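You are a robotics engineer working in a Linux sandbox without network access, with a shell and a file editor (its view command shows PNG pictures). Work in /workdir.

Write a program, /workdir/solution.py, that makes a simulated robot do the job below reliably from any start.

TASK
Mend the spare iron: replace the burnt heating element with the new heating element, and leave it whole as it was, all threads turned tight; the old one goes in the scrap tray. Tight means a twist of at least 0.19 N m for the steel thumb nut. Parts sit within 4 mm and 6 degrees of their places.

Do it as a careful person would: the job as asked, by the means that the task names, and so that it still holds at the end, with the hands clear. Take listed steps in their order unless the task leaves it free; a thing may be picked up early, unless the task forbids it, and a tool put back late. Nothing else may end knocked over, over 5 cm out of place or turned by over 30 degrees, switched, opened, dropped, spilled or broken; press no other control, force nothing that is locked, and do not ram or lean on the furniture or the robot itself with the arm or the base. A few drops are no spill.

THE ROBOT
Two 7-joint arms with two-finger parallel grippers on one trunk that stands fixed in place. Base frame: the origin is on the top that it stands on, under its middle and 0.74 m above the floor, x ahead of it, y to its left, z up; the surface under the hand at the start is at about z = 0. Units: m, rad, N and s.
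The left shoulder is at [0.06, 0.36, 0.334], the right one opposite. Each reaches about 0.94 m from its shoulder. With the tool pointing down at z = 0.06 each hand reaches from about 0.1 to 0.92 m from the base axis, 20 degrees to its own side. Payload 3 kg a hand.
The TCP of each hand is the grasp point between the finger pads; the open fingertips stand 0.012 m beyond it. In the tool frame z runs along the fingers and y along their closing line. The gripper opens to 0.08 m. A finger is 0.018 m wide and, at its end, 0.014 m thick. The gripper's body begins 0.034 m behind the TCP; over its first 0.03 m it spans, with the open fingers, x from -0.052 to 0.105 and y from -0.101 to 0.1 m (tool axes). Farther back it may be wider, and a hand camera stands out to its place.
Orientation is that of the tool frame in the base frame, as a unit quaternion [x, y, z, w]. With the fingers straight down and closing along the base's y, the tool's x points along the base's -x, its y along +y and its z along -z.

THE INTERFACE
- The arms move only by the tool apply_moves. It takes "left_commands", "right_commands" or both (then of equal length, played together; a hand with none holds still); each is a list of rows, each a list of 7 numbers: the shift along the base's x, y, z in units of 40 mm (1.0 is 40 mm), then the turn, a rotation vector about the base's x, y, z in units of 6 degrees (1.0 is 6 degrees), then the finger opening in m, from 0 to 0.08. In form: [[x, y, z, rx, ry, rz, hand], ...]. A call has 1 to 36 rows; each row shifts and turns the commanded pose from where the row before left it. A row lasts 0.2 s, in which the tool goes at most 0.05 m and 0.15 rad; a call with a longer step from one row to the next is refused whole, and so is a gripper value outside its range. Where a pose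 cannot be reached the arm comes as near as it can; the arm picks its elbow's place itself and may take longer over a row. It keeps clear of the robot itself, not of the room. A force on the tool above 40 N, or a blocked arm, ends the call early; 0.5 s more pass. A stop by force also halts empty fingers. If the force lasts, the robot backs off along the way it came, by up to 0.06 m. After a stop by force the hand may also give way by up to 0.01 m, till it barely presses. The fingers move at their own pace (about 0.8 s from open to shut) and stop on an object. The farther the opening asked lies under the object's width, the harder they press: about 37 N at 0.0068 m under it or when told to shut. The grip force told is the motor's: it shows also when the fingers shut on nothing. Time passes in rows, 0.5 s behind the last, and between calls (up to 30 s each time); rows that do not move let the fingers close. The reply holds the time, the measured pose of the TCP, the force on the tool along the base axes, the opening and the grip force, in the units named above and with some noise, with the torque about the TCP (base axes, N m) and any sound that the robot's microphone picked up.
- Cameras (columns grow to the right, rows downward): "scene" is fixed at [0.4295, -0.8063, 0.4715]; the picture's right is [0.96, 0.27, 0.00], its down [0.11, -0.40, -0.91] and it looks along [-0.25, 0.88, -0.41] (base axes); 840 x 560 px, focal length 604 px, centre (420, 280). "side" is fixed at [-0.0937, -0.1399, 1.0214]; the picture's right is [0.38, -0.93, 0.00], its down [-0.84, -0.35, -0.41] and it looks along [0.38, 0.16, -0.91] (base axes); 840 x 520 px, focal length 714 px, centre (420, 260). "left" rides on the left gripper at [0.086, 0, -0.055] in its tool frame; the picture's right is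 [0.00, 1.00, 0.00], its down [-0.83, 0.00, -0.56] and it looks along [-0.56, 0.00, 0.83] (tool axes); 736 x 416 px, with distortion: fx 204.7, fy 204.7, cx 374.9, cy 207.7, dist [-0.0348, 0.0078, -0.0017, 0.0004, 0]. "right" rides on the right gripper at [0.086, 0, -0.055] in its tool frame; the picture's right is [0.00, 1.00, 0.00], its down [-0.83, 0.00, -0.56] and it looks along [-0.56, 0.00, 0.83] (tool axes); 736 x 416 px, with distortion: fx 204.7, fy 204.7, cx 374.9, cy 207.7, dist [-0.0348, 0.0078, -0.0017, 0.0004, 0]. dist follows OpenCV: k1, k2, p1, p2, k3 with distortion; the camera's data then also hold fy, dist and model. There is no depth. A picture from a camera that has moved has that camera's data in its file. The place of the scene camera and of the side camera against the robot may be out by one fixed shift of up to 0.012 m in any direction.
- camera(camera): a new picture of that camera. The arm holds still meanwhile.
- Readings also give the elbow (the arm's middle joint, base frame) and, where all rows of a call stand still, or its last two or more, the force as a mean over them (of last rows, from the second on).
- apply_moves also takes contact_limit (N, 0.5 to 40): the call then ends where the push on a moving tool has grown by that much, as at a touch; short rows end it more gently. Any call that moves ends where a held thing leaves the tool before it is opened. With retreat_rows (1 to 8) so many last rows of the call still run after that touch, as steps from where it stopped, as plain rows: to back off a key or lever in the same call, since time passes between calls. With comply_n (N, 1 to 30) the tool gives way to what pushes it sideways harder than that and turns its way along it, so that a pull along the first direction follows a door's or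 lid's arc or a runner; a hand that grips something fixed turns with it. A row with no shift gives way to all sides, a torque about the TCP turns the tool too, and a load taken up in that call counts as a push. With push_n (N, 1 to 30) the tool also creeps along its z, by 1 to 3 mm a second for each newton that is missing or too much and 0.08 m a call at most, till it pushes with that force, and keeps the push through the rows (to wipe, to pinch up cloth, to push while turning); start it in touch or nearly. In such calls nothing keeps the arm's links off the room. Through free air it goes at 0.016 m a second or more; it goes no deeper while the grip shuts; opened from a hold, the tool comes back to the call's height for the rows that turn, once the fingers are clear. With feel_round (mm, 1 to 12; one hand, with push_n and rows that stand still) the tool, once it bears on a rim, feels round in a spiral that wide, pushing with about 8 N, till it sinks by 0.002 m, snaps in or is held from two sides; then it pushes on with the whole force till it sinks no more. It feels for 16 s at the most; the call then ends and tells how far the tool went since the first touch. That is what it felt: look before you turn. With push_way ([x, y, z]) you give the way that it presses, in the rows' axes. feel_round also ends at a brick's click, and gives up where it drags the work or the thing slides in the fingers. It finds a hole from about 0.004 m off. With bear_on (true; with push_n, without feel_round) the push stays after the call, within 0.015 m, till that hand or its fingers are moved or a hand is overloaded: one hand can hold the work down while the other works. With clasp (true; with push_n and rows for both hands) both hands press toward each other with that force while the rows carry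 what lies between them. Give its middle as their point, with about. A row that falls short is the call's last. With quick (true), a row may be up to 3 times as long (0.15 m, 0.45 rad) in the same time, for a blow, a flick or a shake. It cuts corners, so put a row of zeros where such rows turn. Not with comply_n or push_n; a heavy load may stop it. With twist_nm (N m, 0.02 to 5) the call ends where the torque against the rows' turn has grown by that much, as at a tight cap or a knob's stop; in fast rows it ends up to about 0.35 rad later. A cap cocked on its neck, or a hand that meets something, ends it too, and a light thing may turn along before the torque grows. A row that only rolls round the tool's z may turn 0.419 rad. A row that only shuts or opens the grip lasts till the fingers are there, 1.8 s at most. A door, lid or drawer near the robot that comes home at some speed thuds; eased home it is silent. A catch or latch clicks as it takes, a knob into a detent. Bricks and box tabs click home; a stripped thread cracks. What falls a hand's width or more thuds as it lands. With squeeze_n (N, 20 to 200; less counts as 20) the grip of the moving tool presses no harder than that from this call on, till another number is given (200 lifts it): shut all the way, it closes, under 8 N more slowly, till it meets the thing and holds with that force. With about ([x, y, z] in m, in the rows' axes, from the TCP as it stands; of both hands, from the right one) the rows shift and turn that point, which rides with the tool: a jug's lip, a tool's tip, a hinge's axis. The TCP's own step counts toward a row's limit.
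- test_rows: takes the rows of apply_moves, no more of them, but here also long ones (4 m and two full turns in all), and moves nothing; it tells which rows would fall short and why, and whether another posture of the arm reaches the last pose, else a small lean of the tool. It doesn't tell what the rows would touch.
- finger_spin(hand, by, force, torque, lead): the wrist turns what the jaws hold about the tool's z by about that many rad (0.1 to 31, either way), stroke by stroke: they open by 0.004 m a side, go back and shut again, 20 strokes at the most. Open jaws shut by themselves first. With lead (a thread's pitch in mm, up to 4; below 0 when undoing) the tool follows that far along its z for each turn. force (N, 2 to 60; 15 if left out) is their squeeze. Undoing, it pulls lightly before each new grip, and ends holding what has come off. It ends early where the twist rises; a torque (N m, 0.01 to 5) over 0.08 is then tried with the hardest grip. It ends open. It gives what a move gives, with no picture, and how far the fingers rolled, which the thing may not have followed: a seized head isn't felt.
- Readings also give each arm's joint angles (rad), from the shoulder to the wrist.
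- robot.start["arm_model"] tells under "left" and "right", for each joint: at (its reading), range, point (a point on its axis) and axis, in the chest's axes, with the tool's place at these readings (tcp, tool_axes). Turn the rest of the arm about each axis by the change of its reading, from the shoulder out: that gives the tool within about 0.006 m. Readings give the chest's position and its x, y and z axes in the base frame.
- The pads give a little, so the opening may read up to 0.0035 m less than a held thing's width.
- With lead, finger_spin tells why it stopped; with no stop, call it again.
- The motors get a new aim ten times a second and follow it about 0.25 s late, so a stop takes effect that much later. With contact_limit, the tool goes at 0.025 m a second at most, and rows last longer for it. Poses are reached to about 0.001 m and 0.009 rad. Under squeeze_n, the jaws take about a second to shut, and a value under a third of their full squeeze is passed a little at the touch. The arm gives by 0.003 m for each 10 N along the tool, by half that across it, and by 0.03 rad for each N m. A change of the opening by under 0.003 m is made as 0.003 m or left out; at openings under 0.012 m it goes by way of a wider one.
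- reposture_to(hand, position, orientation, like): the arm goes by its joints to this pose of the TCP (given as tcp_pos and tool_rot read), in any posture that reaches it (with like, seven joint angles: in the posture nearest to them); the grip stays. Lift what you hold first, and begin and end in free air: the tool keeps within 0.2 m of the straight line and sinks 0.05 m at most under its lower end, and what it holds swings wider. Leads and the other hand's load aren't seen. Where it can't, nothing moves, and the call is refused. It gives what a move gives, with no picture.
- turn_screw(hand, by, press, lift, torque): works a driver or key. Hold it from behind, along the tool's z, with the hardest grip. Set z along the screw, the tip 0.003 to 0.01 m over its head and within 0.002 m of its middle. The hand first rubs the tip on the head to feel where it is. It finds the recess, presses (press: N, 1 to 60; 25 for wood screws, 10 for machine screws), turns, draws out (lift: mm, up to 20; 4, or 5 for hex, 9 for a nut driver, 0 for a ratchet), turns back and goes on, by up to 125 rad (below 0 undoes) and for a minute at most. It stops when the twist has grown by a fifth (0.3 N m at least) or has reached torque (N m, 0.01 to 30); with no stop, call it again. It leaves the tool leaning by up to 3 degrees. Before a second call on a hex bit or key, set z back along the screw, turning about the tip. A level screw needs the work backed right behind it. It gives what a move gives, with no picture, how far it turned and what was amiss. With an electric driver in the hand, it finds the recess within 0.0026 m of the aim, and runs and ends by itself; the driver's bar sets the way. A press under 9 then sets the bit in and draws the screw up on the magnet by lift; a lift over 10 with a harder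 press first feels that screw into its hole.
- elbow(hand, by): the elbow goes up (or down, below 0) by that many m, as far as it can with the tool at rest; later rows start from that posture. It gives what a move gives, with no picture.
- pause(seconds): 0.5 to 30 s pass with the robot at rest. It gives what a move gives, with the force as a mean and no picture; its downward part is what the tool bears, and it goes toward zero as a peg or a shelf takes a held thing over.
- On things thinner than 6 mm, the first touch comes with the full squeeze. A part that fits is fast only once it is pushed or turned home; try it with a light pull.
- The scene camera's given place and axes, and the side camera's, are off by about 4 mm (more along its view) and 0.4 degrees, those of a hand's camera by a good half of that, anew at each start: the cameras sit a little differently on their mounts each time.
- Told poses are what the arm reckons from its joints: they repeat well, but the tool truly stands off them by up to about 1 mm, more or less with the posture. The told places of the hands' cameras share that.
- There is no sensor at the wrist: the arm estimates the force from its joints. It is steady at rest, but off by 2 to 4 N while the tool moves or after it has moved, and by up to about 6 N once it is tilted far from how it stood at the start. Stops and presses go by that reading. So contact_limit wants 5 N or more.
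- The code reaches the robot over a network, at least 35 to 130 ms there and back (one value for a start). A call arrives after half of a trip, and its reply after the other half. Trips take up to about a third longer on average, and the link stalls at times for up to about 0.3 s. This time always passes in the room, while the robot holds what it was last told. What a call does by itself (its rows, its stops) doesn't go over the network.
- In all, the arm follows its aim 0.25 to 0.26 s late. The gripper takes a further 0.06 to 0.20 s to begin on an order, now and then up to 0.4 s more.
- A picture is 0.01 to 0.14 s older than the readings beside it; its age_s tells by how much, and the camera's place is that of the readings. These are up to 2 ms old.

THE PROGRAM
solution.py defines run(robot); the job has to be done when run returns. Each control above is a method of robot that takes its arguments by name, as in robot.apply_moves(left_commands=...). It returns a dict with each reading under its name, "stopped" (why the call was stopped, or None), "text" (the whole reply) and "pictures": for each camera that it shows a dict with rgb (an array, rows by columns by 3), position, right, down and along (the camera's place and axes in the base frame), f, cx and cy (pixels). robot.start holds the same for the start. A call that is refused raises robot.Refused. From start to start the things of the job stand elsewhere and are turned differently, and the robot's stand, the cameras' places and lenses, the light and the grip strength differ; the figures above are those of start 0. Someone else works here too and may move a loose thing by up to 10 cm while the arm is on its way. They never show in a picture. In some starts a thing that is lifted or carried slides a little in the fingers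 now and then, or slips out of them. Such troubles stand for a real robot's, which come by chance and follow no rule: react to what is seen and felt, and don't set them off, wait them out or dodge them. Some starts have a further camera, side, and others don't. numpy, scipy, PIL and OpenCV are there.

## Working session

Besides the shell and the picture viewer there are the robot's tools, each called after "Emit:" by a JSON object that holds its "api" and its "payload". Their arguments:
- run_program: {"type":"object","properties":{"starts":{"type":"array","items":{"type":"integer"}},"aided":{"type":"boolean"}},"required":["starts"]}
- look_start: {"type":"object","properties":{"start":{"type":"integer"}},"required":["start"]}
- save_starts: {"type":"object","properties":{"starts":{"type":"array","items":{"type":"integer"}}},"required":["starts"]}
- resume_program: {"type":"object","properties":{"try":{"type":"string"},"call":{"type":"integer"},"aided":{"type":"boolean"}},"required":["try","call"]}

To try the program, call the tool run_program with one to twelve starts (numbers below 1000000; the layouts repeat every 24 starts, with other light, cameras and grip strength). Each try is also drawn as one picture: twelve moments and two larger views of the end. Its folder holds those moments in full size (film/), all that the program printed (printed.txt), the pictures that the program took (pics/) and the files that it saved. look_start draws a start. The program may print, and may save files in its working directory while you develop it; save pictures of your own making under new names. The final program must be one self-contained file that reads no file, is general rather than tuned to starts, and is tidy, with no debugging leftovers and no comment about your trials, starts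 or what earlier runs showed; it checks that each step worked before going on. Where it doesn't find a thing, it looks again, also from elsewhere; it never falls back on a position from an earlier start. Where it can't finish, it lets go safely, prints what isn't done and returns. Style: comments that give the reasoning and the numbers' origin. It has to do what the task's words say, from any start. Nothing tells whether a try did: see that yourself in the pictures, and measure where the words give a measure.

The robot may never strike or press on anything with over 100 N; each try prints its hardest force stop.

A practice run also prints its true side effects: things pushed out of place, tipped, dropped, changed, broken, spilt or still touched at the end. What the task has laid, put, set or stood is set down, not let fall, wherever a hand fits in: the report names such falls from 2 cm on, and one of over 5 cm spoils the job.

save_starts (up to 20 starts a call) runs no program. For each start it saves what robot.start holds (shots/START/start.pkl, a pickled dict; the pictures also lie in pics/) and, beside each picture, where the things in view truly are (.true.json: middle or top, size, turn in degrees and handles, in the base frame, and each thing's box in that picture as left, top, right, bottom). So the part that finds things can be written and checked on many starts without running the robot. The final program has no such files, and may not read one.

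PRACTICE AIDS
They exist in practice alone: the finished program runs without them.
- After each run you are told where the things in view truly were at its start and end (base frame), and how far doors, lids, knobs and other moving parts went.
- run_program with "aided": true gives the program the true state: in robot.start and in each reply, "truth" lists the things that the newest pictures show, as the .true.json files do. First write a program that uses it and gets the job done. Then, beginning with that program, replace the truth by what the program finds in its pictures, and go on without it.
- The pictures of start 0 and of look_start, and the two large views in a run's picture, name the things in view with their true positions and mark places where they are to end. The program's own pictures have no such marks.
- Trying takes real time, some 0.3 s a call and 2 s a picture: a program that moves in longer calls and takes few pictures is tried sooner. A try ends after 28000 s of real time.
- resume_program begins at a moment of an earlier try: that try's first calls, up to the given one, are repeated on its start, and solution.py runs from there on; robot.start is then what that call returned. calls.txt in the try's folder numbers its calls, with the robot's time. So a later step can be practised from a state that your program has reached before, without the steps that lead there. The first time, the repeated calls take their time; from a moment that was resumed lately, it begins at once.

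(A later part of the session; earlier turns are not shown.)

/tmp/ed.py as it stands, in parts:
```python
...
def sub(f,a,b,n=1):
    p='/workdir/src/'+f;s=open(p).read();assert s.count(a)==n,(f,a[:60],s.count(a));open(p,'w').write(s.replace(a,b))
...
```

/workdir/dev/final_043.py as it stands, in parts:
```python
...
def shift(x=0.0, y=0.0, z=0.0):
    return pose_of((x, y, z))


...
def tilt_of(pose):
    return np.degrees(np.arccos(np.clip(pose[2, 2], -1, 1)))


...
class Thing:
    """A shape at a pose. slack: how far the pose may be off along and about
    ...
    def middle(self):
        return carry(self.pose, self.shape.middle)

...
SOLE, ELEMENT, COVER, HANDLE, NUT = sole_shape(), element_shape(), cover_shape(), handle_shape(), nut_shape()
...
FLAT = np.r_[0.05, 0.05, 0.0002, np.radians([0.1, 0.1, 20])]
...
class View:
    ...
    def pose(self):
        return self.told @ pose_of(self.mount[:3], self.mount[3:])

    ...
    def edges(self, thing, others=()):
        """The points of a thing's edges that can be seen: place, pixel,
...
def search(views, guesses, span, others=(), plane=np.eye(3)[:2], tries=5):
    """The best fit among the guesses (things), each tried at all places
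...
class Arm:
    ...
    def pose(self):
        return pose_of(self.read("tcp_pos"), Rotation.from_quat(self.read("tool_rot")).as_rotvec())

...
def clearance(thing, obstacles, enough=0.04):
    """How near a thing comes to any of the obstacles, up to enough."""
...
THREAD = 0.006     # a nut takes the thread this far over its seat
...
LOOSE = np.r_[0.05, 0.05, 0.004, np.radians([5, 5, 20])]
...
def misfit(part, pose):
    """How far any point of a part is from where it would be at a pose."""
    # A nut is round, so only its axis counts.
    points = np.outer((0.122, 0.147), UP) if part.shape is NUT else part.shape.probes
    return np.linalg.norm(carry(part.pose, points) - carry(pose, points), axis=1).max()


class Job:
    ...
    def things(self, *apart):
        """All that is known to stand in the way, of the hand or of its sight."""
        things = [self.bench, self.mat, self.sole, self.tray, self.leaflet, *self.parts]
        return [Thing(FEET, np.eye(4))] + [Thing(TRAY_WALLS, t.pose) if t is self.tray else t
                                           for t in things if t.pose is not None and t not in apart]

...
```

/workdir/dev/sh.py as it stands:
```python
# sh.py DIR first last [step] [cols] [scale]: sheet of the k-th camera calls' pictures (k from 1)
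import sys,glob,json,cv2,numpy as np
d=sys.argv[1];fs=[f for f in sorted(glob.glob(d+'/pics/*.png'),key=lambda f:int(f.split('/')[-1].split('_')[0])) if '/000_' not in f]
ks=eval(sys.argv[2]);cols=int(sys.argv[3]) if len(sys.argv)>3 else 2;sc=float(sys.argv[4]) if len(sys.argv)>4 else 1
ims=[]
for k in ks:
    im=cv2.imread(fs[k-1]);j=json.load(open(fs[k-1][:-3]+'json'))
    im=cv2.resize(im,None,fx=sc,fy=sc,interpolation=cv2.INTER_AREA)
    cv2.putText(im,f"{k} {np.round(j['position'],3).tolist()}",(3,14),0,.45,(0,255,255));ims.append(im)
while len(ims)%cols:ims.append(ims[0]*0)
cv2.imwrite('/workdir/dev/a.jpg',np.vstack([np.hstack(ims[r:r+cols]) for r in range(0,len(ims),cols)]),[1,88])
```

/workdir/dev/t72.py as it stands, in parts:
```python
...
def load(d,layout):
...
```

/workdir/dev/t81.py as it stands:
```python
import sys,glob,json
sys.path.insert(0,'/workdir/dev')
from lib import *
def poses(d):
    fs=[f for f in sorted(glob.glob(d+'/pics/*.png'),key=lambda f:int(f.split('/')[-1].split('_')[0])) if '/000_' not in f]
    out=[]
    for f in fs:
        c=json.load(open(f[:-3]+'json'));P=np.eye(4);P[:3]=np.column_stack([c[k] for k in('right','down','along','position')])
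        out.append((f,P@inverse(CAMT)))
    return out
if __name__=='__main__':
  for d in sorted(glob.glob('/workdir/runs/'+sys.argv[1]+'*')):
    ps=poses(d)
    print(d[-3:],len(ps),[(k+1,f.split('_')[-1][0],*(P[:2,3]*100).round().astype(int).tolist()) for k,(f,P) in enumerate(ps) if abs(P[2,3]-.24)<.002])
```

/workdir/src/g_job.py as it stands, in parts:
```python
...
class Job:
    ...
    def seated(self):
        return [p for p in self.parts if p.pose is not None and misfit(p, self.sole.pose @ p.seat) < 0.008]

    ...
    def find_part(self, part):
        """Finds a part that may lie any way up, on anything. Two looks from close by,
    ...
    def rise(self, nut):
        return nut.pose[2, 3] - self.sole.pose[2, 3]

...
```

```bash
cd /workdir/src; sed -n 1,62p g_job.py; sed -n 130,222p g_job.py; sed -n 272,312p g_job.py; sed -n 404,452p g_job.py; sed -n 528,626p g_job.py; sed -n 643,655p g_job.py
```

```text
# ---------------------------------------------------------------------------
# The job.
# ---------------------------------------------------------------------------

# An arm that is not needed waits folded at its own side, the elbow behind it.
RESTING = np.array([-0.5, -0.55, -0.45, 2.8, -0.3, 0.88, 0.0])
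# A shoulder bulges along its second joint's axis. The left wrist works close by
# the right shoulder, so that goes on to turn its bulge out of the way.
RESTS = {"left": [RESTING], "right": [RESTING, np.array([0.6, -0.83, -1.27, 2.54, -0.89, 1.12, 0.57])]}
# Where an arm takes up its work. On the way between the two the hand rises by
# 0.1 m, so both lie low enough to keep the wrist under the shelf.
READY = {"left": shift(0.3, 0.0, 0.22) @ DOWN, "right": shift(0.33, -0.14, 0.22) @ DOWN}
# The left arm with its upper arm upright and its forearm pointing across, 0.08 m short of the shelf.
FOLDED = np.array([1.8, 0.0, -0.68, 2.22, 0.0, 0.92, 1.12])
SURE = 0.35        # the match from which a thing counts as seen; true fits give 0.6 to 0.95
THREAD = 0.006     # a nut takes the thread this far over its seat
PITCH = 0.001      # that of the 6 mm studs
TIGHT = 0.25       # N m: the task's 0.19, and room for the noise of the wrist's estimate
# What can slide between the pads, in the tool's axes: along and about x, y and
# z. Slides are looked for in hops of that kind; most go down as well.
IN_HAND = np.r_[0.004, 0.0005, 0.004, np.radians([1.5, 8, 3])]
SLIDES = [np.r_[x, 0, z, np.radians([0, lean, roll])] for z in (0, 0.004)
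          for x, lean, roll in ((0, 0, 0), (0.003, 0, 0), (-0.003, 0, 0), (0, 5, 0), (0, -5, 0), (0, 0, 4), (0, 0, -4))]
SLIDES.append(np.r_[0, 0, -0.004, 0, 0, 0])
# Slack of a thing that may lie on anything, and of one that was seen a moment
# ago: the hand's told place is off by up to 1 mm, more or less with the posture.
LOOSE = np.r_[0.05, 0.05, 0.004, np.radians([5, 5, 20])]
SETTLED = np.r_[0.001, 0.001, 0.0002, np.radians([0.1, 0.1, 0.5])]
# What a part may lie on: the bench, the tray's floor, the mat or the spare part
# board, the sole, and the cover when laid aside and when in its place.
LEVELS = (0.0, 0.004, 0.008, 0.018, 0.034, 0.052)
# How much room the hand is to have: to things and to the bench top in m, and to
# its joints' limits in rad. The last resorts are BARE for what is in hand, and
# GRAZING for what is to be taken: the hand is drawn a little large, and goes by feel.
AMPLE, FAIR, SCANT = (0.007, 0.001, 0.17), (0.0045, 0.0, 0.09), (0.002, 0.0, 0.02)
BARE, GRAZING = (0.001, -0.003, 0.01), (-0.0015, 0.0, 0.01)
# The bores leave the studs about 1 mm of play. A part that catches is tried
# once more as it is then seen to sit, and then one and two plays aside.
RETRIES = [np.zeros(3)] * 2 + [*ring(0, 0, 0, 0.001, count=5), *ring(0, 0, 0, -0.002, count=7)]


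def misfit(part, pose):
    """How far any point of a part is from where it would be at a pose."""
    # A nut is round, so only its axis counts.
    points = np.outer((0.122, 0.147), UP) if part.shape is NUT else part.shape.probes
    return np.linalg.norm(carry(part.pose, points) - carry(pose, points), axis=1).max()


class Job:
    def __init__(self, robot):
        self.nuts, self.handle, self.cover, self.burnt, self.new = make_parts()
        self.parts = [*self.nuts, self.handle, self.cover, self.burnt, self.new]
        self.mat, self.sole = Part("mat", MAT), Part("sole", SOLE)
        self.tray, self.leaflet = Part("scrap tray", TRAY), Part("leaflet", LEAFLET)
        self.bench = Thing(ROOM, None)
        readings = dict(robot.start)
        self.left, self.right = (Arm(robot, side, readings, [self.bench, self.leaflet]) for side in ("left", "right"))
        self.arm = None       # only one arm is over the bench at a time
        self.patience = 15    # how often a thing may go astray before the job is given up
        self.balked = []      # the tool poses on the way down to which the hand has met something
        self.undone = []      # the names of the steps that are still to do

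    # -- Looking -------------------------------------------------------------

    def outlooks(self, point, heights=(0.24,), yaws=(0, -70, 70, -140, 140)):
        """Pictures of a point from each side that the hand can get to."""
        arm = self.arm
        for yaw in yaws:
            poses = [shift(*point[:2], z) @ turn(z=yaw) @ shift(-back, aside) @ DOWN
                     for back in (0.0, 0.07, -0.05, 0.14) for z in heights for aside in (0, 0.08, -0.08)]
            path = self.way_to(*(pose for pose in poses if clearance(arm.hand(pose), self.things(arm.part)) > 0.015))
            if path:
                arm.follow(path)
                yield arm.view()

    def tour(self, thing, span):
        """Pictures of where a thing was, and then of places farther afield, with their
        offsets: from where the hand is, then from all round. The thing is lost if they run out."""
        middle = thing.middle
        for offset in (np.zeros(3), *ring(0, 0, 0, 1.5 * span, count=6)):
            for view in itertools.chain([self.arm.view()], self.outlooks(middle + offset)):
                yield offset, view
        raise Trouble(f"the {thing.name} is nowhere to be seen")

    def sightings(self, thing, span, guesses, earlier=()):
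        """Looks for a thing within span of the guesses. Gives each picture that shows it, and sets its pose."""
        for offset, view in self.tour(thing, span):
            moved = [Thing(guess.shape, pose_of(offset) @ guess.pose, guess.slack) for guess in guesses]
            found = search([*earlier, view], moved, span, self.things(thing))
            if found.match > SURE + 0.1:
                thing.pose = found.pose
                yield view

    def glimpses(self, nut):
        """The same for a nut. First it is taken to be where it was; failing that it
        is looked for from afar, as a speck. No speck is given more than twice."""
        yield self.arm.view()
        given = np.empty((0, 3))
        for _, view in self.tour(nut, 0.15):
            # It lies on the bench, or else on top of the cover.
            low, high = (view.specks(point, self.things(nut, self.mat))
                         for point in (self.arm.pose[:3, 3] * [1, 1, 0], carry(self.cover.pose, 0.053 * UP)))
            for speck in [*low, *(speck for speck in high if self.cover.distance(speck) < 0.008)]:
                x, y, _ = speck - self.bench.pose[:3, 3]
                # The bolts of the robot's own feet look much like nuts.
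                if (BENCH_X[0] < x < BENCH_X[1] and BENCH_Y[0] < y < BENCH_Y[1] and FEET.distance(speck) > 0.05
                        and np.sum(np.linalg.norm(given - speck, axis=1) < 0.02) < 2):
                    given, sight = np.vstack([given, speck]), speck - view.pose[:3, 3]
                    nut.pose = pose_of(speck + sight * nut.shape.radius / 2 / sight[2] - nut.shape.middle)
                    yield view

    def find(self, thing, span, guesses, earlier=()):
        return next(self.sightings(thing, span, guesses, earlier))

    def find_part(self, part):
        """Finds a part that may lie any way up, on anything. Two looks from close by,
        from other sides, have to bear out the first; they also tell the height."""
        guesses = [Thing(part.shape, part.pose, LOOSE)]
        guesses += [guess for z in LEVELS[1::2] for way in part.lyings(z, LOOSE) for guess in way]
        enough = SURE + 0.2
        for view in self.glimpses(part) if part.shape is NUT else self.sightings(part, 0.15, guesses):
            yaws = sorted(range(-150, 91, 30), key=lambda yaw: abs(abs(yaw - yaw_of(self.arm.pose @ DOWN)) - 45))
            heights = part.middle[2] + min(4 * part.shape.radius, 0.11) + np.array([0.0, 0.04, 0.09, 0.14])
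            views = [view, *itertools.islice(self.outlooks(part.middle, heights, yaws), 2)][-2:]
            sight = part.middle - view.pose[:3, 3]
            ways = [way for z in LEVELS for slack in (FLAT, LOOSE) for way in part.lyings(z, slack, sight)]
            fits = [search(views, way, 0.012, self.things(part), tries=3)
                    for way in ways + [[Thing(part.shape, part.pose, LOOSE)]]]
            for thing in fits:
                # A fit that has sunk into another thing shows so few edges that they match by chance.
                thing.match *= thing.seen > 0.5 * sum(view.edges(thing)[4].sum() for view in views)
                # Only the iron's parts can bear a nut higher than the mat does.
                if part.shape is NUT and thing.bottom > LEVELS[2] + 0.005:
                    thing.match *= clearance(thing, [self.sole, self.cover, self.handle]) < 0.004
            # More freedom always fits a little better, so it has to be clearly better.
            best = max(fits, key=lambda thing: thing.match + 0.03 * (thing.slack is FLAT))
            if best.match > enough:
                part.pose = best.pose
                return
            # Odd specks can nearly pass for a nut. A larger part that keeps falling short is only badly lit.
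            enough = SURE + 0.25 if part.shape is NUT else max(enough - 0.04, SURE + 0.1)

    def track(self, thing, views, slack=None):
        """Refits a thing to the views. The newest has to bear it out alone."""
        others = self.things(thing)
        check = Thing(thing.shape, thing.pose, thing.slack if slack is None else slack)
        fit(views[-1:], [check], others)
        if check.seen < 1500 * thing.shape.radius:     # too little of it shows to tell
            return
        if check.match < SURE or misfit(thing, check.pose) > 0.01:
            raise Astray(thing, "is not where it was")
        thing.pose = check.pose
        if len(views) > 1:
            fit(views, [thing], others, reaches=(3, 2, 2))

        self.find_part(self.new)

    def recover(self, thing):
        """Backs off and finds a thing that has gone astray."""
        arm = self.arm
        if not arm.part:
            arm.jaws(min(arm.read("gripper_width") + 0.018, 0.08))
        arm.feel(shift(z=np.clip(0.21 - arm.pose[2, 3], 0.0, 0.1)) @ arm.pose, limit=15)
        iron = [self.sole, *self.seated()]
        if thing in iron:
            if arm.part:     # it would hide the iron
                self.bring(arm.part, self.asides(arm.part), 0.015)
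            # The whole iron may have been moved. Its uppermost wide part shows best where to.
            lead = self.cover if self.cover in iron else self.sole
            before = lead.pose
            self.find(lead, 0.12, spun(lead, 60))
            for other in iron:
                if other is not lead:
                    other.pose = lead.pose @ inverse(before) @ other.pose
            self.look_over(self.sole)
        # The tray is so light that a falling nut or a finger shifts it.
        if thing is self.tray or (arm is self.left and not arm.part and thing not in iron):
            next(self.outlooks(self.tray.middle), None)
            self.find(self.tray, 0.15, spun(self.tray, 90))
        if thing in self.parts:
            self.find_part(thing)

    def persist(self, step, *arguments):
        """Does a step, and finds again whatever turns out to have moved."""
        while True:
            try:
                return step(*arguments)
            except Astray as astray:
                self.patience -= 1
                if self.patience < 0:
                    raise Trouble(f"{astray}, after too many mishaps") from None
                thing = astray.thing
            self.persist(self.recover, thing)

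    # -- Planning ------------------------------------------------------------

    # -- Taking and putting --------------------------------------------------

    def reach_round(self, part, grip):
        """Brings the open fingers round a part, looking at each stage of the way."""
        arm = self.arm
        arm.jaws(grip.opening)
        self.travel(shift(z=0.05) @ part.pose @ grip.pose)
        arm.prepare(part.pose @ grip.pose)
        views = [arm.view()]
        self.track(part, views)
        low = part.pose @ grip.pose
        if (arm.feel(shift(z=0.03) @ low) or arm.feel(low)) and arm.pose[2, 3] > low[2, 3] + 0.003:
            self.balked.append(low)
            raise Astray(part, "is in the fingers' way")
        self.track(part, views + [arm.view()])
        if np.linalg.norm(pose_gap(arm.pose, part.pose @ grip.pose)[:2]) > 0.0005:
            arm.play([at_height(part.pose @ grip.pose, arm.pose[2, 3])])

    def lift(self, part, grip):
        """Shuts the fingers on a part and lifts it clear."""
        arm = self.arm
        arm.part, arm.grip, arm.load = part, grip, Thing(part.shape, inverse(grip.pose))
        arm.jaws(0.0)
        arm.move(self.above(part, part.pose) @ grip.pose, stride=0.012)
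        self.weigh()

    def weigh(self):
        """Looks at how the part sits in the fingers; gives the picture."""
        arm = self.arm
        view = arm.view()
        # Too little shows of a nut that is held aslant, and it is only going to a stopover.
        if arm.part.shape is NUT and arm.grip in arm.part.makeshifts:
            return view
        inside, shape, before = [view.from_tool()], arm.load.shape, arm.load.pose
        still = Thing(shape, before, IN_HAND * [1, 1, 1, 0.05, 0.05, 1], np.zeros(3))
        fit(inside, [still])
        slid = climb(inside, Thing(shape, before, IN_HAND, np.zeros(3)), SLIDES)
        if slid.match < SURE + 0.25:
            turned = [Thing(shape, turn(*angle * axis) @ before, IN_HAND, np.zeros(3))
                      for angle in sorted(range(-45, 46, 5), key=abs) for axis in np.eye(3)]
            far = climb(inside, search(inside, turned, 0.02, plane=np.eye(3)[::2]), SLIDES)
            slid = far if far.match > slid.match else slid
        # Of so many fits one is always a little better, so it has to be clearly better.
        load = slid if slid.match > still.match + 0.05 else still
        if load.match < SURE:
            raise Trouble(f"the {arm.part.name} can't be made out in the fingers")
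        arm.load = load
        arm.part.pose = arm.pose @ load.pose
        return view
            self.find_part(part)

    def bring(self, part, goals, near):
        """Gets a part to within near of one of its goals: seats on a base."""
        for _ in range(16):
            if self.arm.part:
                self.put(goals)
            # What has fallen into the tray is to stay there, so it is taken up and laid in properly.
            elif any(misfit(part, base.pose @ seat) < near and not (part.fallen and base is self.tray)
                     for base, seat in goals):
                return
            else:
                arm, grip = self.plan(part, goals)
                self.wake(arm)
                self.reach_round(part, grip)
                self.lift(part, grip)
        raise Trouble(f"the {part.name} does not go where it belongs")

    # -- The nuts ------------------------------------------------------------

    def rise(self, nut):
        return nut.pose[2, 3] - self.sole.pose[2, 3]

    def stroke(self, nut, way, torque, look):
        """Turns a nut on (way 1) or off (-1) by one sweep of the wrist; tells
        by how many rad, and why it stopped short."""
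        arm = self.arm
        views = [arm.view()] if look else []
        if arm.sweep(1) + arm.sweep(-1) < 1.2:
            arm.set_elbow()
        back = arm.sweep(-way)
        upright = turn(z=yaw_of(arm.pose @ DOWN) + way * np.degrees(back)) @ DOWN
        arm.play(between(arm.pose, pose_of((nut.pose @ nut.grips[0].pose)[:3, 3]) @ upright, -way * back))
        if look:
            # The two ends of the sweep show it from two sides, which gives its height.
            found = Thing(NUT, nut.pose, nut.slack + np.r_[0, 0, 0.003, 0, 0, 0])
            fit(views + [arm.view()], [found], self.things(nut))
            if found.match < SURE:
                raise Astray(nut, "is not between the fingers")
            nut.pose = found.pose
        angle = max(arm.sweep(way), 0.8)
        # The usual 15 N run a nut along its thread, but slide over a tight one with the twist hardly felt.
        stopped = arm.call("finger_spin", hand=arm.side, by=way * angle, lead=way * 1000 * PITCH, torque=torque,
                           force=25 if self.rise(nut) < 2 * PITCH else 15)
        if not stopped:
            height = nut.pose[2, 3] - way * PITCH * angle / (2 * np.pi)
            nut.pose = at_height(nut.pose, np.clip(height, -PITCH, THREAD + PITCH))
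        return angle, stopped

    def unscrew(self, nut):
        """Undoes a nut, if it is on its stud, and ends holding it."""
        if nut not in self.seated():
            return
        arm, grip = self.plan(nut, self.asides(nut))
        self.wake(arm)
        self.reach_round(nut, grip)
        idle = 0.0
        for count in range(60):     # its six turns take about twenty strokes
            look = count % 4 == 3
            angle, stopped = self.stroke(nut, -1, 0.6, look)
            # Off its thread, a nut may still hang on the stud and not be felt to be
            # free. Once it is seen at the thread's end, two more turns make sure.
            idle = idle + angle if (look or idle) and self.rise(nut) > THREAD - 0.0004 else 0.0
            if "come off" in stopped or idle > 4 * np.pi:
                nut.pose = arm.pose @ inverse(grip.pose)
                self.lift(nut, grip)
                return
        raise Trouble(f"the {nut.name} does not come off")

    def tighten(self, nut):
        """Runs a nut down its stud; tells whether it has come tight on its seat."""
        if nut not in self.seated():
            return False
        arm, grip = self.plan(nut, [(self.sole, nut.seat @ turn(z=yaw_of(nut.pose)))])
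        self.wake(arm)
        self.reach_round(nut, grip)
        stops = 0
        for count in range(60):
            # One stop could be a chance reading; a second has to bear it out.
            stops += "torque asked for" in self.stroke(nut, 1, TIGHT, stops or count % 4 == 3)[1]
            if stops == 2 or (count > 16 and self.rise(nut) > THREAD - 0.001):
                break
        arm.jaws(grip.opening)
        arm.move(shift(z=0.04) @ arm.pose)
        self.track(nut, [arm.view()])
        return stops == 2 and self.rise(nut) < 2 * PITCH

    def fasten(self, nut):
        on_thread = [(self.sole, shift(z=THREAD) @ nut.seat @ turn(z=yaw)) for yaw in (0, -90, 90, 180)]
        for _ in range(3):
            self.persist(self.bring, nut, on_thread, 0.003)
            if self.persist(self.tighten, nut):
                return
            # It has not taken the thread, or has jammed on it: off, and on again.
            self.persist(self.unscrew, nut)
        raise Trouble(f"the {nut.name} does not come tight")

    # -- The whole job -------------------------------------------------------

    def take_apart(self):
        stack = [self.cover, self.handle, *self.nuts[::-1]]
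        for part in stack[::-1]:
            # Places are allotted at first, and again if something has come to lie in one.
            if not self.asides(part):
                ends = (self.burnt.pose, self.tray.pose @ self.scrap_seats()[0][1])
                hands = [self.left.hand(pose @ self.burnt.grips[0].pose) for pose in ends]
                allot_parking(stack, self.parking, self.things(*stack), hands + [self.tray], self.bench.pose[:3, 3])
            if part in self.nuts:
                self.persist(self.unscrew, part)
            self.persist(self.bring, part, self.asides(part), 0.015)
            stack.remove(part)
```

```bash
cd /workdir; sed -n 150,185p runs/043_start171/calls.txt | cut -c1-200; cat dev/t72.py; ls runs/043_start171/pics | grep png | sed -n 38,48p
```

```text
150 690.1 s finger_spin
151 690.2 s camera
152 694.3 s apply_moves
153 694.4 s camera
154 705.2 s finger_spin
155 709.3 s apply_moves
156 720.0 s finger_spin
157 724.1 s apply_moves
158 734.5 s finger_spin
159 738.6 s apply_moves
160 749.5 s finger_spin
161 749.5 s camera
162 753.6 s apply_moves
163 753.6 s camera
164 764.5 s finger_spin
165 768.6 s apply_moves
166 777.3 s finger_spin
167 778.7 s apply_moves
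168 780.3 s apply_moves
169 782.0 s apply_moves
170 784.2 s apply_moves
171 786.7 s apply_moves
172 788.0 s elbow
173 790.8 s apply_moves
174 790.9 s camera
175 791.0 s camera
176 792.2 s camera
177 795.3 s apply_moves
178 797.1 s apply_moves
179 797.1 s camera
180 800.3 s apply_moves
181 801.4 s elbow
182 802.8 s apply_moves
183 802.9 s camera
184 809.5 s camera
185 813.7 s apply_moves
import sys,glob,json,time
sys.path.insert(0,'/workdir/dev')
from lib import CAMT,COL
from geo import start,things
exec(''.join(open(f).read() for f in sorted(glob.glob('/workdir/src/[a-z]_*.py'))),globals())
s=open('/workdir/dev/lib.py').read();exec(s[s.index('def mkview'):],globals())
np.set_printoptions(precision=3,suppress=True,linewidth=200)
T=lambda t:pose_of((*t['centre'][:2],0))@turn(z=t['yaw']+90)
def load(d,layout):
    fs=[f for f in sorted(glob.glob(d+'/pics/*.png'),key=lambda f:int(f.split('/')[-1].split('_')[0])) if '/000_' not in f]
    class Rb: pass
    Rb.start=start(layout);j=Job(Rb);j.arm=j.left;th=things(layout)
    def V(k,w=.03):
        c=json.load(open(fs[k-1][:-3]+'json'));c['rgb']=cv2.imread(fs[k-1])[:,:,::-1];return mkview(c,j.left.mount,w)
    j.mat.pose=pose_of(np.array([*th['iron cover']['centre'][:2],0])-[0,.003,0])
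    for t in (j.sole,*j.nuts,j.handle,j.cover,j.burnt): t.pose=j.mat.pose@t.seat
    j.bench.pose=pose_of(j.mat.pose[:3,3]);j.round_views=lambda y:[V(k,.08) for k in (2,3,4)];j.calibrate();j.burnt.pose=j.sole.pose
    j.tray.pose=T(th['scrap tray']);j.leaflet.pose=T(th['spare iron leaflet']);j.new.pose=T(th['heating element'])@shift(z=0.008)@j.new.upright
    return j,V
def c113():
    j,V=load('/workdir/dev/data/033_113',17)
    n=j.nuts[0];n.pose=shift(.38,.115)@n.upright
    f=search([V(41),V(42)],[Thing(NUT,n.pose,FLAT)],.05,j.things(n));n.pose=f.pose
    return j,V
def close(j,part,views,sight):
    ways=[way for z in LEVELS for slack in (FLAT,LOOSE) for way in part.lyings(z,slack,sight)]
    fits=[search(views,way,0.012,j.things(part),tries=3) for way in ways+[[Thing(part.shape,part.pose,LOOSE)]]]
    return sorted(fits,key=lambda t:-(t.match+0.03*(t.slack is FLAT)))
if __name__=='__main__':
    j,V=c113();n=j.nuts[1];print(j.mat.match,j.nuts[0].middle)
    for ks,at in (((87,88),(.235,-.075,.01)),((90,91),(.25,-.08,.06)),((93,94),(.25,-.09,.06)),((41,45),(.33,-.04,.06))):
        n.pose=pose_of(np.array(at)-NUT.middle);vs=[V(k) for k in ks]
        for f in close(j,n,vs,n.middle-vs[0].pose[:3,3])[:3]:
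            full=sum(v.edges(f)[4].sum() for v in vs)
            print(ks,f.middle,'tilt %.0f match %.2f seen %.0f of %.0f clear %.1f'%(tilt_of(f.pose),f.match,f.seen,full,1000*clearance(f,j.things(n))))
192_left.png
202_left.png
204_left.png
216_left.png
217_left.png
218_left.png
221_left.png
225_left.png
226_left.png
228_left.png
232_left.png
```

```bash
cd /workdir/src; grep -n "fallen" -B12 -A6 e_arm.py | sed -n 1,60p; sed -n 62,78p g_job.py; sed -n 128,218p f_bench.py; grep -n "^def search" -A45 d_see.py
```

```text
197-
198-    def call(self, control, **arguments):
199-        """Gives a control to the robot; tells why it stopped, if it did."""
200-        try:
201-            reply = getattr(self.robot, control)(**arguments)
202-        except self.robot.Refused as refusal:
203-            raise Trouble(f"the {self.side} arm refused to move: {refusal}") from None
204-        self.readings.update(reply)
205-        if self.part:
206-            self.part.pose = self.pose @ self.load.pose
207-            # The pads give by up to 3.5 mm; any narrower, and they are empty.
208-            if self.read("gripper_width") < self.grip.width - 0.005:
209:                self.part.fallen = True
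210-                raise Astray(self.forget(), "is not in the fingers")
211-        return reply["stopped"] or ""
212-
213-    def view(self):
214-        picture = self.robot.camera(camera=self.side)["pictures"][self.side]
215-        return View(picture, self.mount, self.hand(self.pose, in_view=True))

    def parking(self):
        return parking_spots(self.left, self.bench.pose[:3, 3])

    def things(self, *apart):
        """All that is known to stand in the way, of the hand or of its sight."""
        things = [self.bench, self.mat, self.sole, self.tray, self.leaflet, *self.parts]
        return [Thing(FEET, np.eye(4))] + [Thing(TRAY_WALLS, t.pose) if t is self.tray else t
                                           for t in things if t.pose is not None and t not in apart]

    def seated(self):
        return [p for p in self.parts if p.pose is not None and misfit(p, self.sole.pose @ p.seat) < 0.008]

    # -- Moving about --------------------------------------------------------

    def way_to(self, *goals):
    lie, as turns about its y; asides: poses in which it can be laid aside, in
    the frame of the bench."""

    def __init__(self, name, shape, slack=FLAT, grips=(), makeshifts=(), seat=np.eye(4), entry=0.0,
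                 tilts=(0,), parking_yaws=(0,)):
        super().__init__(shape, None, slack)
        self.name, self.grips, self.makeshifts = name, list(grips), list(makeshifts)
        self.seat, self.entry, self.tilts, self.parking_yaws = seat, entry, tilts, parking_yaws
        self.upright, self.asides = self.laid(pose_of(-shape.middle), UP), []
        self.fallen = False     # whether it has left the fingers without being set down

    def laid(self, pose, up, z=0.0):
        """The pose next to this one in which it lies at height z, with its direction up on top."""
        way = pose[:3, :3] @ up
        axis = unit(np.cross(way, UP) + 1e-9 * pose[:3, 1])
        pose = nudged(pose, np.r_[0, 0, 0, np.arccos(way[2].clip(-1, 1)) * axis], carry(pose, self.shape.middle))
        return shift(z=z - Thing(self.shape, pose).bottom) @ pose

    def lyings(self, z, slack, sight=UP):
        """For each way that it can lie at height z, guesses at all yaws. They
        are moved along a line of sight, so as to look the same from there."""
        for tilt in self.tilts:
            guess = Thing(self.shape, self.laid(self.pose, carry(turn(y=tilt), UP), z), slack)
            guess.pose = pose_of(sight * [1, 1, 0] * (guess.middle - self.middle)[2] / sight[2]) @ guess.pose
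            yield spun(guess, 0 if self.shape is NUT and tilt % 180 == 0 else 180)

    def tipped(self, grip, tilt):
        """Its pose on the bench in a grip, when the hand leans so as to give it that tilt."""
        axis = unit(np.cross(grip.pose[:3, 2], UP) + [0, 1e-9, 0])
        pose = DOWN @ inverse(grip.pose)
        up = carry(pose_of(rotvec=np.radians(tilt) * axis), UP)
        return self.laid(pose_of(-carry(pose, self.shape.middle)) @ pose, up)


def make_parts():
    # The fingers reach 14 mm beyond the TCP, so each grip takes the top 12 to
    # 24 mm of the part and stays clear of what lies under it.
    grips = [Grip(shift(z=0.1425) @ turn(z=yaw) @ DOWN, 0.0245) for yaw in (0, -90, 90, 180, -45, 45)]
    # A nut that has fallen may lie on both its rims, on its head's rim or upside
    # down. Near the bench the hand can lean by 30 degrees toward its camera and
    # by 50 away from it, so a slanting grip can tip it by a quarter turn.
    ways = list(itertools.product((20, 40, 62, 76, 110, 130, 152), np.arange(0, 360, 22.5), (0, 180)))
    # Out of a tight corner it is first fetched by a hand turned any way, or leaning and by its faces.
    ways += [(slant, 0, yaw + off) for slant in (0, 52, 90, 180)
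             for off in (0, 20, -20, 45) for yaw in (0, 180, 90, -90)]
    ways += [(90, side, yaw) for side in (22.5, -22.5, 45, -45) for yaw in (90, -90)]
    makeshifts = [Grip(shift(z=np.interp(slant, (62, 130), (0.1375, 0.13))) @ turn(z=side) @ turn(y=slant)
                       @ turn(z=yaw) @ DOWN @ shift(z=-0.007), 0.018)
                  for slant, side, yaw in sorted(ways, key=lambda way: way[0])]
    nuts = [Part(f"{end} nut", NUT, FLAT * [1, 1, 1, 1, 1, 1e-3], grips, makeshifts, shift(y=y), entry=0.015,
                 tilts=(0, 52, 90, 180), parking_yaws=range(-135, 46, 45)) for end, y in zip(("rear", "front"), STUDS)]
    grips = [Grip(shift(0, 0.009, 0.114) @ turn(z=yaw) @ DOWN, 0.030) for yaw in (-90, 90)]
    # Close by the wall or the leaflet, the hand leans along the bar to give the wrist room.
    makeshifts = [Grip(shift(0, 0.009, 0.114) @ turn(z=yaw) @ turn(y=lean) @ DOWN, 0.030)
                  for yaw in (-90, 90) for lean in (20, -20)]
    # With the bar along the wall, it leans across the bar, open so wide that the lower finger gets past.
    makeshifts += [Grip(shift(0, 0.009, 0.112) @ turn(y=side * lean) @ turn(z=yaw) @ DOWN, 0.027, play)
                   for lean, play in ((15, 0.024), (30, 0.038), (42, 0.053)) for side in (1, -1) for yaw in (-90, 90)]
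    # A handle that has fallen lies on its feet's edges and its bar, and is taken by a post.
    # Only a hand with its camera on the bar's side can lean far enough to stand it up.
    makeshifts += [Grip(shift(0, y, 0.074) @ turn(z=side) @ turn(y=slant) @ turn(z=yaw) @ DOWN @ shift(z=-0.004), 0.031)
                   for slant, yaw in ((68, 0), (72, 0), (101, 0), (101, 180)) for side in (0, 180) for y in STUDS]
    handle = Part("handle", HANDLE, FLAT, grips, makeshifts, entry=0.089, tilts=(0, 101, -101),
                  parking_yaws=range(-30, 151, 30))
    # The studs stand higher than the hand's body and camera while it holds the
    # knob. Turned 35 degrees off their line, it lets both pass beside it.
    grips = [Grip(shift(0, 0.009, 0.068) @ turn(z=yaw) @ DOWN, 0.031) for yaw in (-55, -125, 55, 125)]
    # Leaning, the corners of the fingers dip 2.5 mm lower than their ends did.
    makeshifts = [Grip(shift(0, 0.009, 0.068 + 0.0025 * bool(lean)) @ turn(z=yaw) @ turn(y=lean) @ DOWN, 0.031)
                  for lean in (0, 20, -20, 35) for yaw in range(0, 360, 30)]
    cover = Part("cover", COVER, FLAT, grips, makeshifts, entry=0.092, parking_yaws=range(-75, 121, 15))
    # The block lies only 30 mm behind the rear stud. Taken near one end, with
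    # the hand leaning out that way, it lets the stud pass beside the body.
    grips = [Grip(shift(side * 0.02, 0.0876, 0.046) @ turn(y=side * lean) @ turn(z=90 - 90 * side * way) @ DOWN, 0.0146)
             for way in (1, -1) for lean in (22, 32) for side in (1, -1)]
    # Where that hand has no room, the block can be taken across its middle or
    # by its ends, or the tube by one leg; upright, or leaning along the pads.
    holds = [(shift(0, 0.0876, 0.044), 0.0146), (shift(0, 0.0876, 0.044) @ turn(z=90), 0.0684)]
    holds += [(shift(x, y, 0.0335) @ turn(z=90), 0.009) for y in (0.045, 0.012) for x in (-0.032, 0.032)]
    makeshifts = [Grip(shift(z=0.0025 * bool(lean)) @ hold @ turn(z=yaw) @ turn(y=lean) @ DOWN, width)
                  for hold, width in holds for lean in (0, 25, -20, 40) for yaw in (0, 180)]
    # An element may lie aslant, with one end on the spare part board.
    aslant = np.r_[0.05, 0.05, 0.004, np.radians([4, 4, 20])]
    elements = [Part(f"{age} element", ELEMENT, aslant, grips, makeshifts, entry=0.012) for age in ("burnt", "new")]
    for element in elements:
        # The spare lies to the right of the mat, where both hands reach.
        element.asides = [shift(x, y) @ turn(z=yaw) @ element.upright for yaw in (0, 30, -30, 60, -60, 90, -90)
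                          for y in (-0.255, -0.2, -0.3) for x in (0.06, 0.1, 0.02, 0.14)]
    return nuts, handle, cover, *elements


233:def search(views, guesses, span, others=(), plane=np.eye(3)[:2], tries=5):
234-    """The best fit among the guesses (things), each tried at all places
235-    within span in a plane. The first guess is also fitted as it stands."""
236-    first = guesses[0]
237-    step = np.clip(min(span / 8, first.shape.radius / 6), 0.001, 0.007)
238-    steps = np.arange(-int(span / step), int(span / step) + 1) * step
239-    grid = np.stack(np.meshgrid(steps, steps), axis=-1).reshape(-1, 2)
240-    offsets = grid[np.linalg.norm(grid, axis=1) <= span] @ plane
241-    scores = 0
242-    for view in views:
243-        blur = np.clip(0.6 * step * view.focal[0] / np.linalg.norm(first.middle - view.pose[:3, 3]), 1, 5)
244-        scores = scores + np.array([view.agreement(guess, offsets, round(2 * blur) / 2) for guess in guesses])
245-    best = np.unravel_index(np.argsort(-scores, axis=None)[:400], scores.shape)
246-    # Where a twin is known to lie, a fit would only find that.
247-    found, places = [], [carry(twin.pose, twin.shape.probes) for twin in others if twin.shape is first.shape]
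248-    for guess, offset in [(first, np.zeros(3))] + [(guesses[g], offsets[o]) for g, o in zip(*best)]:
249-        thing = Thing(guess.shape, pose_of(offset) @ guess.pose, guess.slack, guess.pivot)
250-        place = carry(thing.pose, thing.shape.probes)
251-        if all(np.linalg.norm(place - other, axis=1).max() > 0.12 * thing.shape.radius + 0.002 for other in places):
252-            fit(views, [thing], others)
253-            found.append(thing)
254-            places.append(place)
255-            if len(found) > tries:
256-                break
257-    # A fit that is half out of view matches more easily, so it counts for less.
258-    return max(found, key=lambda thing: thing.match * thing.seen ** 0.3)
```

```bash
cd /workdir/dev; python3 sh.py /workdir/runs/043_start171 '[40,41,43,44]' 2 1; python3 -c "print(171%24)"
```

```text
3
```

View /workdir/dev/a.jpg

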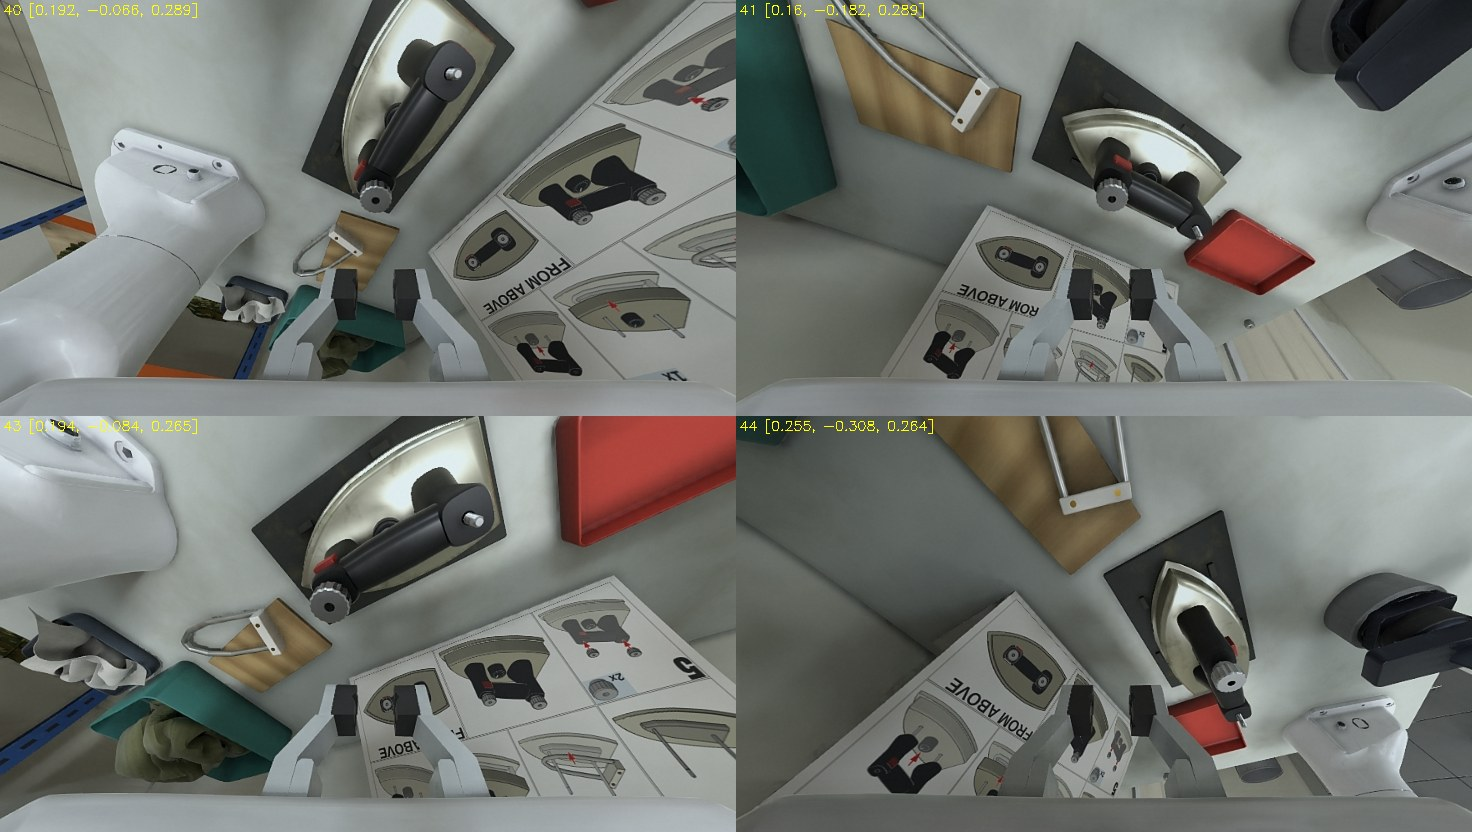

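```bash
cd /workdir/dev; cp -r ../src src_043 2>/dev/null; cat > t84.py <<'E'
from t72 import *
j,V=load('/workdir/runs/043_start171',3);n=j.nuts[1]
j.nuts[0].pose=shift(.474,.44)@j.nuts[0].upright
print('sole',j.sole.pose[:3,3],j.sole.match if hasattr(j.sole,'match') else '')
for ks in ((40,41),(43,44)):
    vs=[V(k) for k in ks]
    n.pose=j.sole.pose@n.seat; n.pose=shift(z=.233-4*NUT.radius-n.middle[2])@n.pose
    for name,g in (('lifted',n.pose),('stud',j.sole.pose@shift(z=THREAD)@n.seat)):
        f=search(vs,[Thing(NUT,g,LOOSE)],.012,j.things(n),tries=3)
        print(ks,name,Thing(NUT,g).middle,f.middle,'tilt %.1f match %.2f seen %.0f of %.0f clear %.1f misfit %.1f'%(tilt_of(f.pose),f.match,f.seen,sum(v.edges(f)[4].sum() for v in vs),1000*clearance(f,[j.sole,j.cover,j.handle]),1000*misfit(Thing(NUT,f.pose),j.sole.pose@n.seat)))
    f=search(vs,[Thing(NUT,j.sole.pose@shift(z=THREAD)@n.seat,FLAT)],.012,j.things(n),tries=3);print('flat',f.middle,f.match,f.seen,1000*clearance(f,[j.sole,j.cover,j.handle]))
E
timeout 100 python3 t84.py; cd ../runs; for d in 039* 04[0-3]*; do echo $d $(stat -c %y $d/pics/000_left.png | cut -c12-19) $(stat -c %w $d | cut -c12-19) $(stat -c %y $d/calls.txt | cut -c12-19) $(wc -l < $d/calls.txt); done; stat -c %y ../dev/final_043.py
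```

```text
sole [ 0.235 -0.101  0.   ] 0.907963203520611
(40, 41) lifted [ 0.234 -0.14   0.175] [ 0.242 -0.15   0.177] tilt 1.7 match 0.31 seen 435 of 432 clear 27.2 misfit 44.2
(40, 41) stud [ 0.234 -0.14   0.141] [ 0.234 -0.141  0.141] tilt 0.3 match 0.83 seen 342 of 341 clear -2.8 misfit 6.4
flat [ 0.234 -0.141  0.141] 0.8382780747065435 340.52391838958954 -3.179777855724958
(43, 44) lifted [ 0.234 -0.14   0.175] [ 0.24  -0.154  0.173] tilt 4.1 match 0.37 seen 497 of 493 clear 22.8 misfit 41.7
(43, 44) stud [ 0.234 -0.14   0.141] [ 0.234 -0.14   0.141] tilt 0.1 match 0.84 seen 399 of 399 clear -3.2 misfit 6.0
flat [ 0.234 -0.14   0.141] 0.8355808040403974 399.0783378368071 -3.2056064438255594
039_start157 22:41:32 00:00:00 147
040_start157 22:52:45 00:00:00 148
041_start157 22:53:35 00:00:00 146
042_start157 23:08:58 00:00:00 160
043_start131 00:00:00 23:11:03 00:00:00 665
043_start157 00:00:00 23:11:16 00:00:00 683
043_start164 00:00:00 23:11:04 00:00:00 665
043_start165 00:00:00 23:11:16 00:00:00 801
043_start166 00:00:00 23:11:05 00:00:00 668
043_start167 00:00:00 23:11:15 00:00:00 630
043_start168 00:00:00 23:10:53 00:00:00 734
043_start169 00:00:00 23:11:14 00:00:00 603
043_start170 00:00:00 23:10:53 00:00:00 738
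043_start171 00:00:00 23:11:04 00:00:00 541
043_start172 00:00:00 23:10:53 00:00:00 738
043_start173 00:00:00 23:10:53 00:00:00 605
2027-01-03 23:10:03.329775355 +0000
stat: cannot statx '039_start157/pics/000_left.png': No such file or directory
stat: cannot statx '040_start157/pics/000_left.png': No such file or directory
stat: cannot statx '041_start157/pics/000_left.png': No such file or directory
stat: cannot statx '042_start157/pics/000_left.png': No such file or directory
```

```bash
cd /workdir/dev; cat > /tmp/e.py <<'E'
from ed import sub
sub('g_job.py','''            fits = [search(views, way, 0.012, self.things(part), tries=3)
                    for way in ways + [[Thing(part.shape, part.pose, LOOSE)]]]
''','''            ways.append([Thing(part.shape, part.pose, LOOSE)])
            # A nut that slips from the fingers as they rise stays on its stud, at the thread's end.
            if part.shape is NUT:
                ways.append([Thing(NUT, self.sole.pose @ shift(z=THREAD) @ part.seat, FLAT)])
            fits = [search(views, way, 0.012, self.things(part), tries=3) for way in ways]
''')
E
cat ed.py; PYTHONPATH=. python3 /tmp/e.py; diff src_043/g_job.py ../src/g_job.py
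cd ../runs; python3 - <<'E'
import glob,subprocess,collections
r=collections.defaultdict(list)
for d in sorted(glob.glob('0[2-4]*_start*')):
    try:
        a,b=map(int,subprocess.check_output(['stat','-c','%W',d,d+'/calls.txt'],stderr=subprocess.DEVNULL).split())
        r[d[:3]].append(((b-a)//60,sum(1 for _ in open(d+'/calls.txt'))))
    except Exception: pass
for k,v in r.items(): print(k,len(v),v)
E
```

```text
import re
def sub(f,a,b,n=1):
    p='/workdir/src/'+f;s=open(p).read();assert s.count(a)==n,(f,a[:60],s.count(a));open(p,'w').write(s.replace(a,b))
def span(f,a,z,b):
    p='/workdir/src/'+f;s=open(p).read();i=s.index(a);j=s.index(z,i) if z else len(s);open(p,'w').write(s[:i]+b+s[j:])
194,195c194,198
<             fits = [search(views, way, 0.012, self.things(part), tries=3)
<                     for way in ways + [[Thing(part.shape, part.pose, LOOSE)]]]
---
>             ways.append([Thing(part.shape, part.pose, LOOSE)])
>             # A nut that slips from the fingers as they rise stays on its stud, at the thread's end.
>             if part.shape is NUT:
>                 ways.append([Thing(NUT, self.sole.pose @ shift(z=THREAD) @ part.seat, FLAT)])
>             fits = [search(views, way, 0.012, self.things(part), tries=3) for way in ways]
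020 4 [(0, 23), (0, 79), (0, 278), (0, 47)]
021 6 [(0, 43), (0, 45), (0, 52), (0, 42), (0, 49), (0, 40)]
022 1 [(0, 16)]
023 9 [(0, 39), (0, 62), (0, 66), (0, 69), (0, 41), (0, 75), (0, 76), (0, 54), (0, 41)]
024 6 [(0, 613), (0, 516), (0, 392), (0, 611), (0, 232), (0, 256)]
025 10 [(0, 652), (0, 637), (0, 634), (0, 356), (0, 496), (0, 675), (0, 567), (0, 595), (0, 292), (0, 387)]
026 1 [(0, 476)]
027 12 [(0, 455), (0, 153), (0, 402), (0, 673), (0, 589), (0, 218), (0, 632), (0, 667), (0, 192), (0, 502), (0, 123), (0, 582)]
028 11 [(0, 1062), (0, 622), (0, 529), (0, 643), (0, 630), (0, 680), (0, 623), (0, 174), (0, 235), (0, 751), (0, 546)]
029 12 [(0, 626), (0, 860), (0, 731), (0, 499), (0, 713), (0, 647), (0, 624), (0, 705), (0, 665), (0, 387), (0, 603), (0, 730)]
030 12 [(64, 681), (59, 606), (69, 721), (0, 5), (73, 699), (84, 713), (72, 654), (85, 723), (66, 665), (82, 710), (80, 686), (79, 718)]
032 3 [(2, 65), (1, 37), (1, 38)]
033 12 [(68, 657), (63, 719), (71, 716), (69, 669), (71, 686), (74, 728), (71, 656), (93, 1034), (69, 661), (70, 608), (75, 694), (69, 607)]
034 12 [(70, 701), (67, 665), (84, 773), (87, 844), (70, 684), (70, 679), (4, 37), (83, 871), (108, 1180), (90, 1056), (73, 666), (101, 1085)]
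035 12 [(64, 655), (67, 730), (82, 758), (60, 613), (65, 717), (64, 607), (73, 698), (69, 634), (90, 880), (68, 656), (76, 710), (76, 791)]
036 1 [(72, 798)]
037 1 [(82, 998)]
038 12 [(66, 726), (69, 725), (67, 738), (69, 690), (62, 701), (16, 178), (57, 605), (65, 668), (59, 670), (63, 697), (66, 744), (66, 738)]
039 1 [(11, 147)]
040 1 [(0, 148)]
041 1 [(11, 146)]
042 1 [(0, 160)]
043 12 [(63, 665), (59, 683), (61, 665), (69, 801), (58, 668), (55, 630), (62, 734), (60, 603), (67, 738), (50, 541), (60, 738), (54, 605)]
```

```bash
cd /workdir/dev; cat > t85.py <<'E'
# replay find_part's close looks: nut on its stud (must be taken), and bare studs (must not be)
from t72 import *
from t81 import poses
from multiprocessing import Pool
def stud(j,n,vs):
    f=search(vs,[Thing(NUT,j.sole.pose@shift(z=THREAD)@n.seat,FLAT)],.012,j.things(n),tries=3)
    return round(float(f.match),2),round(float(f.seen)),round(float(sum(v.edges(f)[4].sum() for v in vs)))
def one(a):
    j,V=load('/workdir/runs/043_start171',3)
    j.nuts[0].pose=shift(.474,.44)@j.nuts[0].upright
    if a=='full':
        n=j.nuts[1];n.pose=shift(z=.04)@n.pose
        j.glimpses=lambda nut:iter([V(39)]);j.outlooks=lambda *a:iter([V(40),V(41)])
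        j.find_part(n);return 'full',n.middle,n in j.seated(),j.rise(n)
    j.nuts[1].pose=shift(z=THREAD)@j.nuts[1].pose
    return [(k,stud(j,j.nuts[0],[V(k),V(k+1)])) for k in a]
if __name__=='__main__':
    with Pool(4) as p:
        for r in p.map(one,['full',(40,43,46,48,60,61),(64,68,80,85,86,89),(92,96,99,101,108,111,126,132)]): print(r)
E
time timeout 120 python3 t85.py; python3 - <<'E'
from t81 import *
for n,a,b in ((165,24,48),(170,26,40)):
    ps=poses(f'/workdir/runs/043_start{n}');print(n,[(i+1,*(P[:3,3]*1000).round().astype(int).tolist()) for i,(f,P) in enumerate(ps) if a<=i+1<=b])
E
```

```text
('full', array([ 0.234, -0.141,  0.141]), True, np.float64(0.006033137845220504))
[(40, (0.33, 436, 436)), (43, (0.33, 444, 444)), (46, (0.32, 350, 348)), (48, (0.28, 672, 667)), (60, (0.0, 0, 0)), (61, (0.0, 0, 0))]
[(64, (0.32, 640, 675)), (68, (0.48, 326, 326)), (80, (0.41, 158, 169)), (85, (0.38, 827, 821)), (86, (0.35, 1011, 1011)), (89, (0.31, 647, 641))]
[(92, (0.0, 0, 0)), (96, (0.25, 142, 155)), (99, (0.25, 536, 574)), (101, (0.31, 502, 506)), (108, (0.5, 54, 54)), (111, (0.25, 379, 379)), (126, (0.31, 394, 393)), (132, (0.37, 357, 355))]
165 [(24, 234, 8, 149), (25, 235, 8, 150), (26, 235, 8, 185), (27, 274, 139, 240), (28, 274, 139, 240), (29, 274, 139, 240), (30, 455, 412, 234), (31, 455, 412, 234), (32, 455, 412, 234), (33, 441, 387, 66), (34, 441, 387, 66), (35, 442, 386, 66), (36, 442, 386, 17), (37, 272, 138, 240), (38, 272, 137, 240), (39, 272, 138, 240), (40, 442, 386, 117), (41, 442, 385, 117), (42, 442, 385, 117), (43, 443, 388, 66), (44, 444, 388, 66), (45, 442, 386, 67), (46, 442, 387, 17), (47, 441, 386, 67), (48, 486, 469, 67)]
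170 [(26, 284, 8, 149), (27, 283, 8, 149), (28, 283, 7, 184), (29, 342, 261, 240), (30, 342, 261, 240), (31, 342, 261, 240), (32, 447, 413, 116), (33, 447, 412, 116), (34, 447, 412, 116), (35, 451, 396, 65), (36, 451, 395, 65), (37, 452, 387, 69), (38, 451, 387, 19), (39, 451, 385, 68), (40, 552, 296, 67)]
real	0m16.180s
user	0m22.833s
sys	0m0.827s
```

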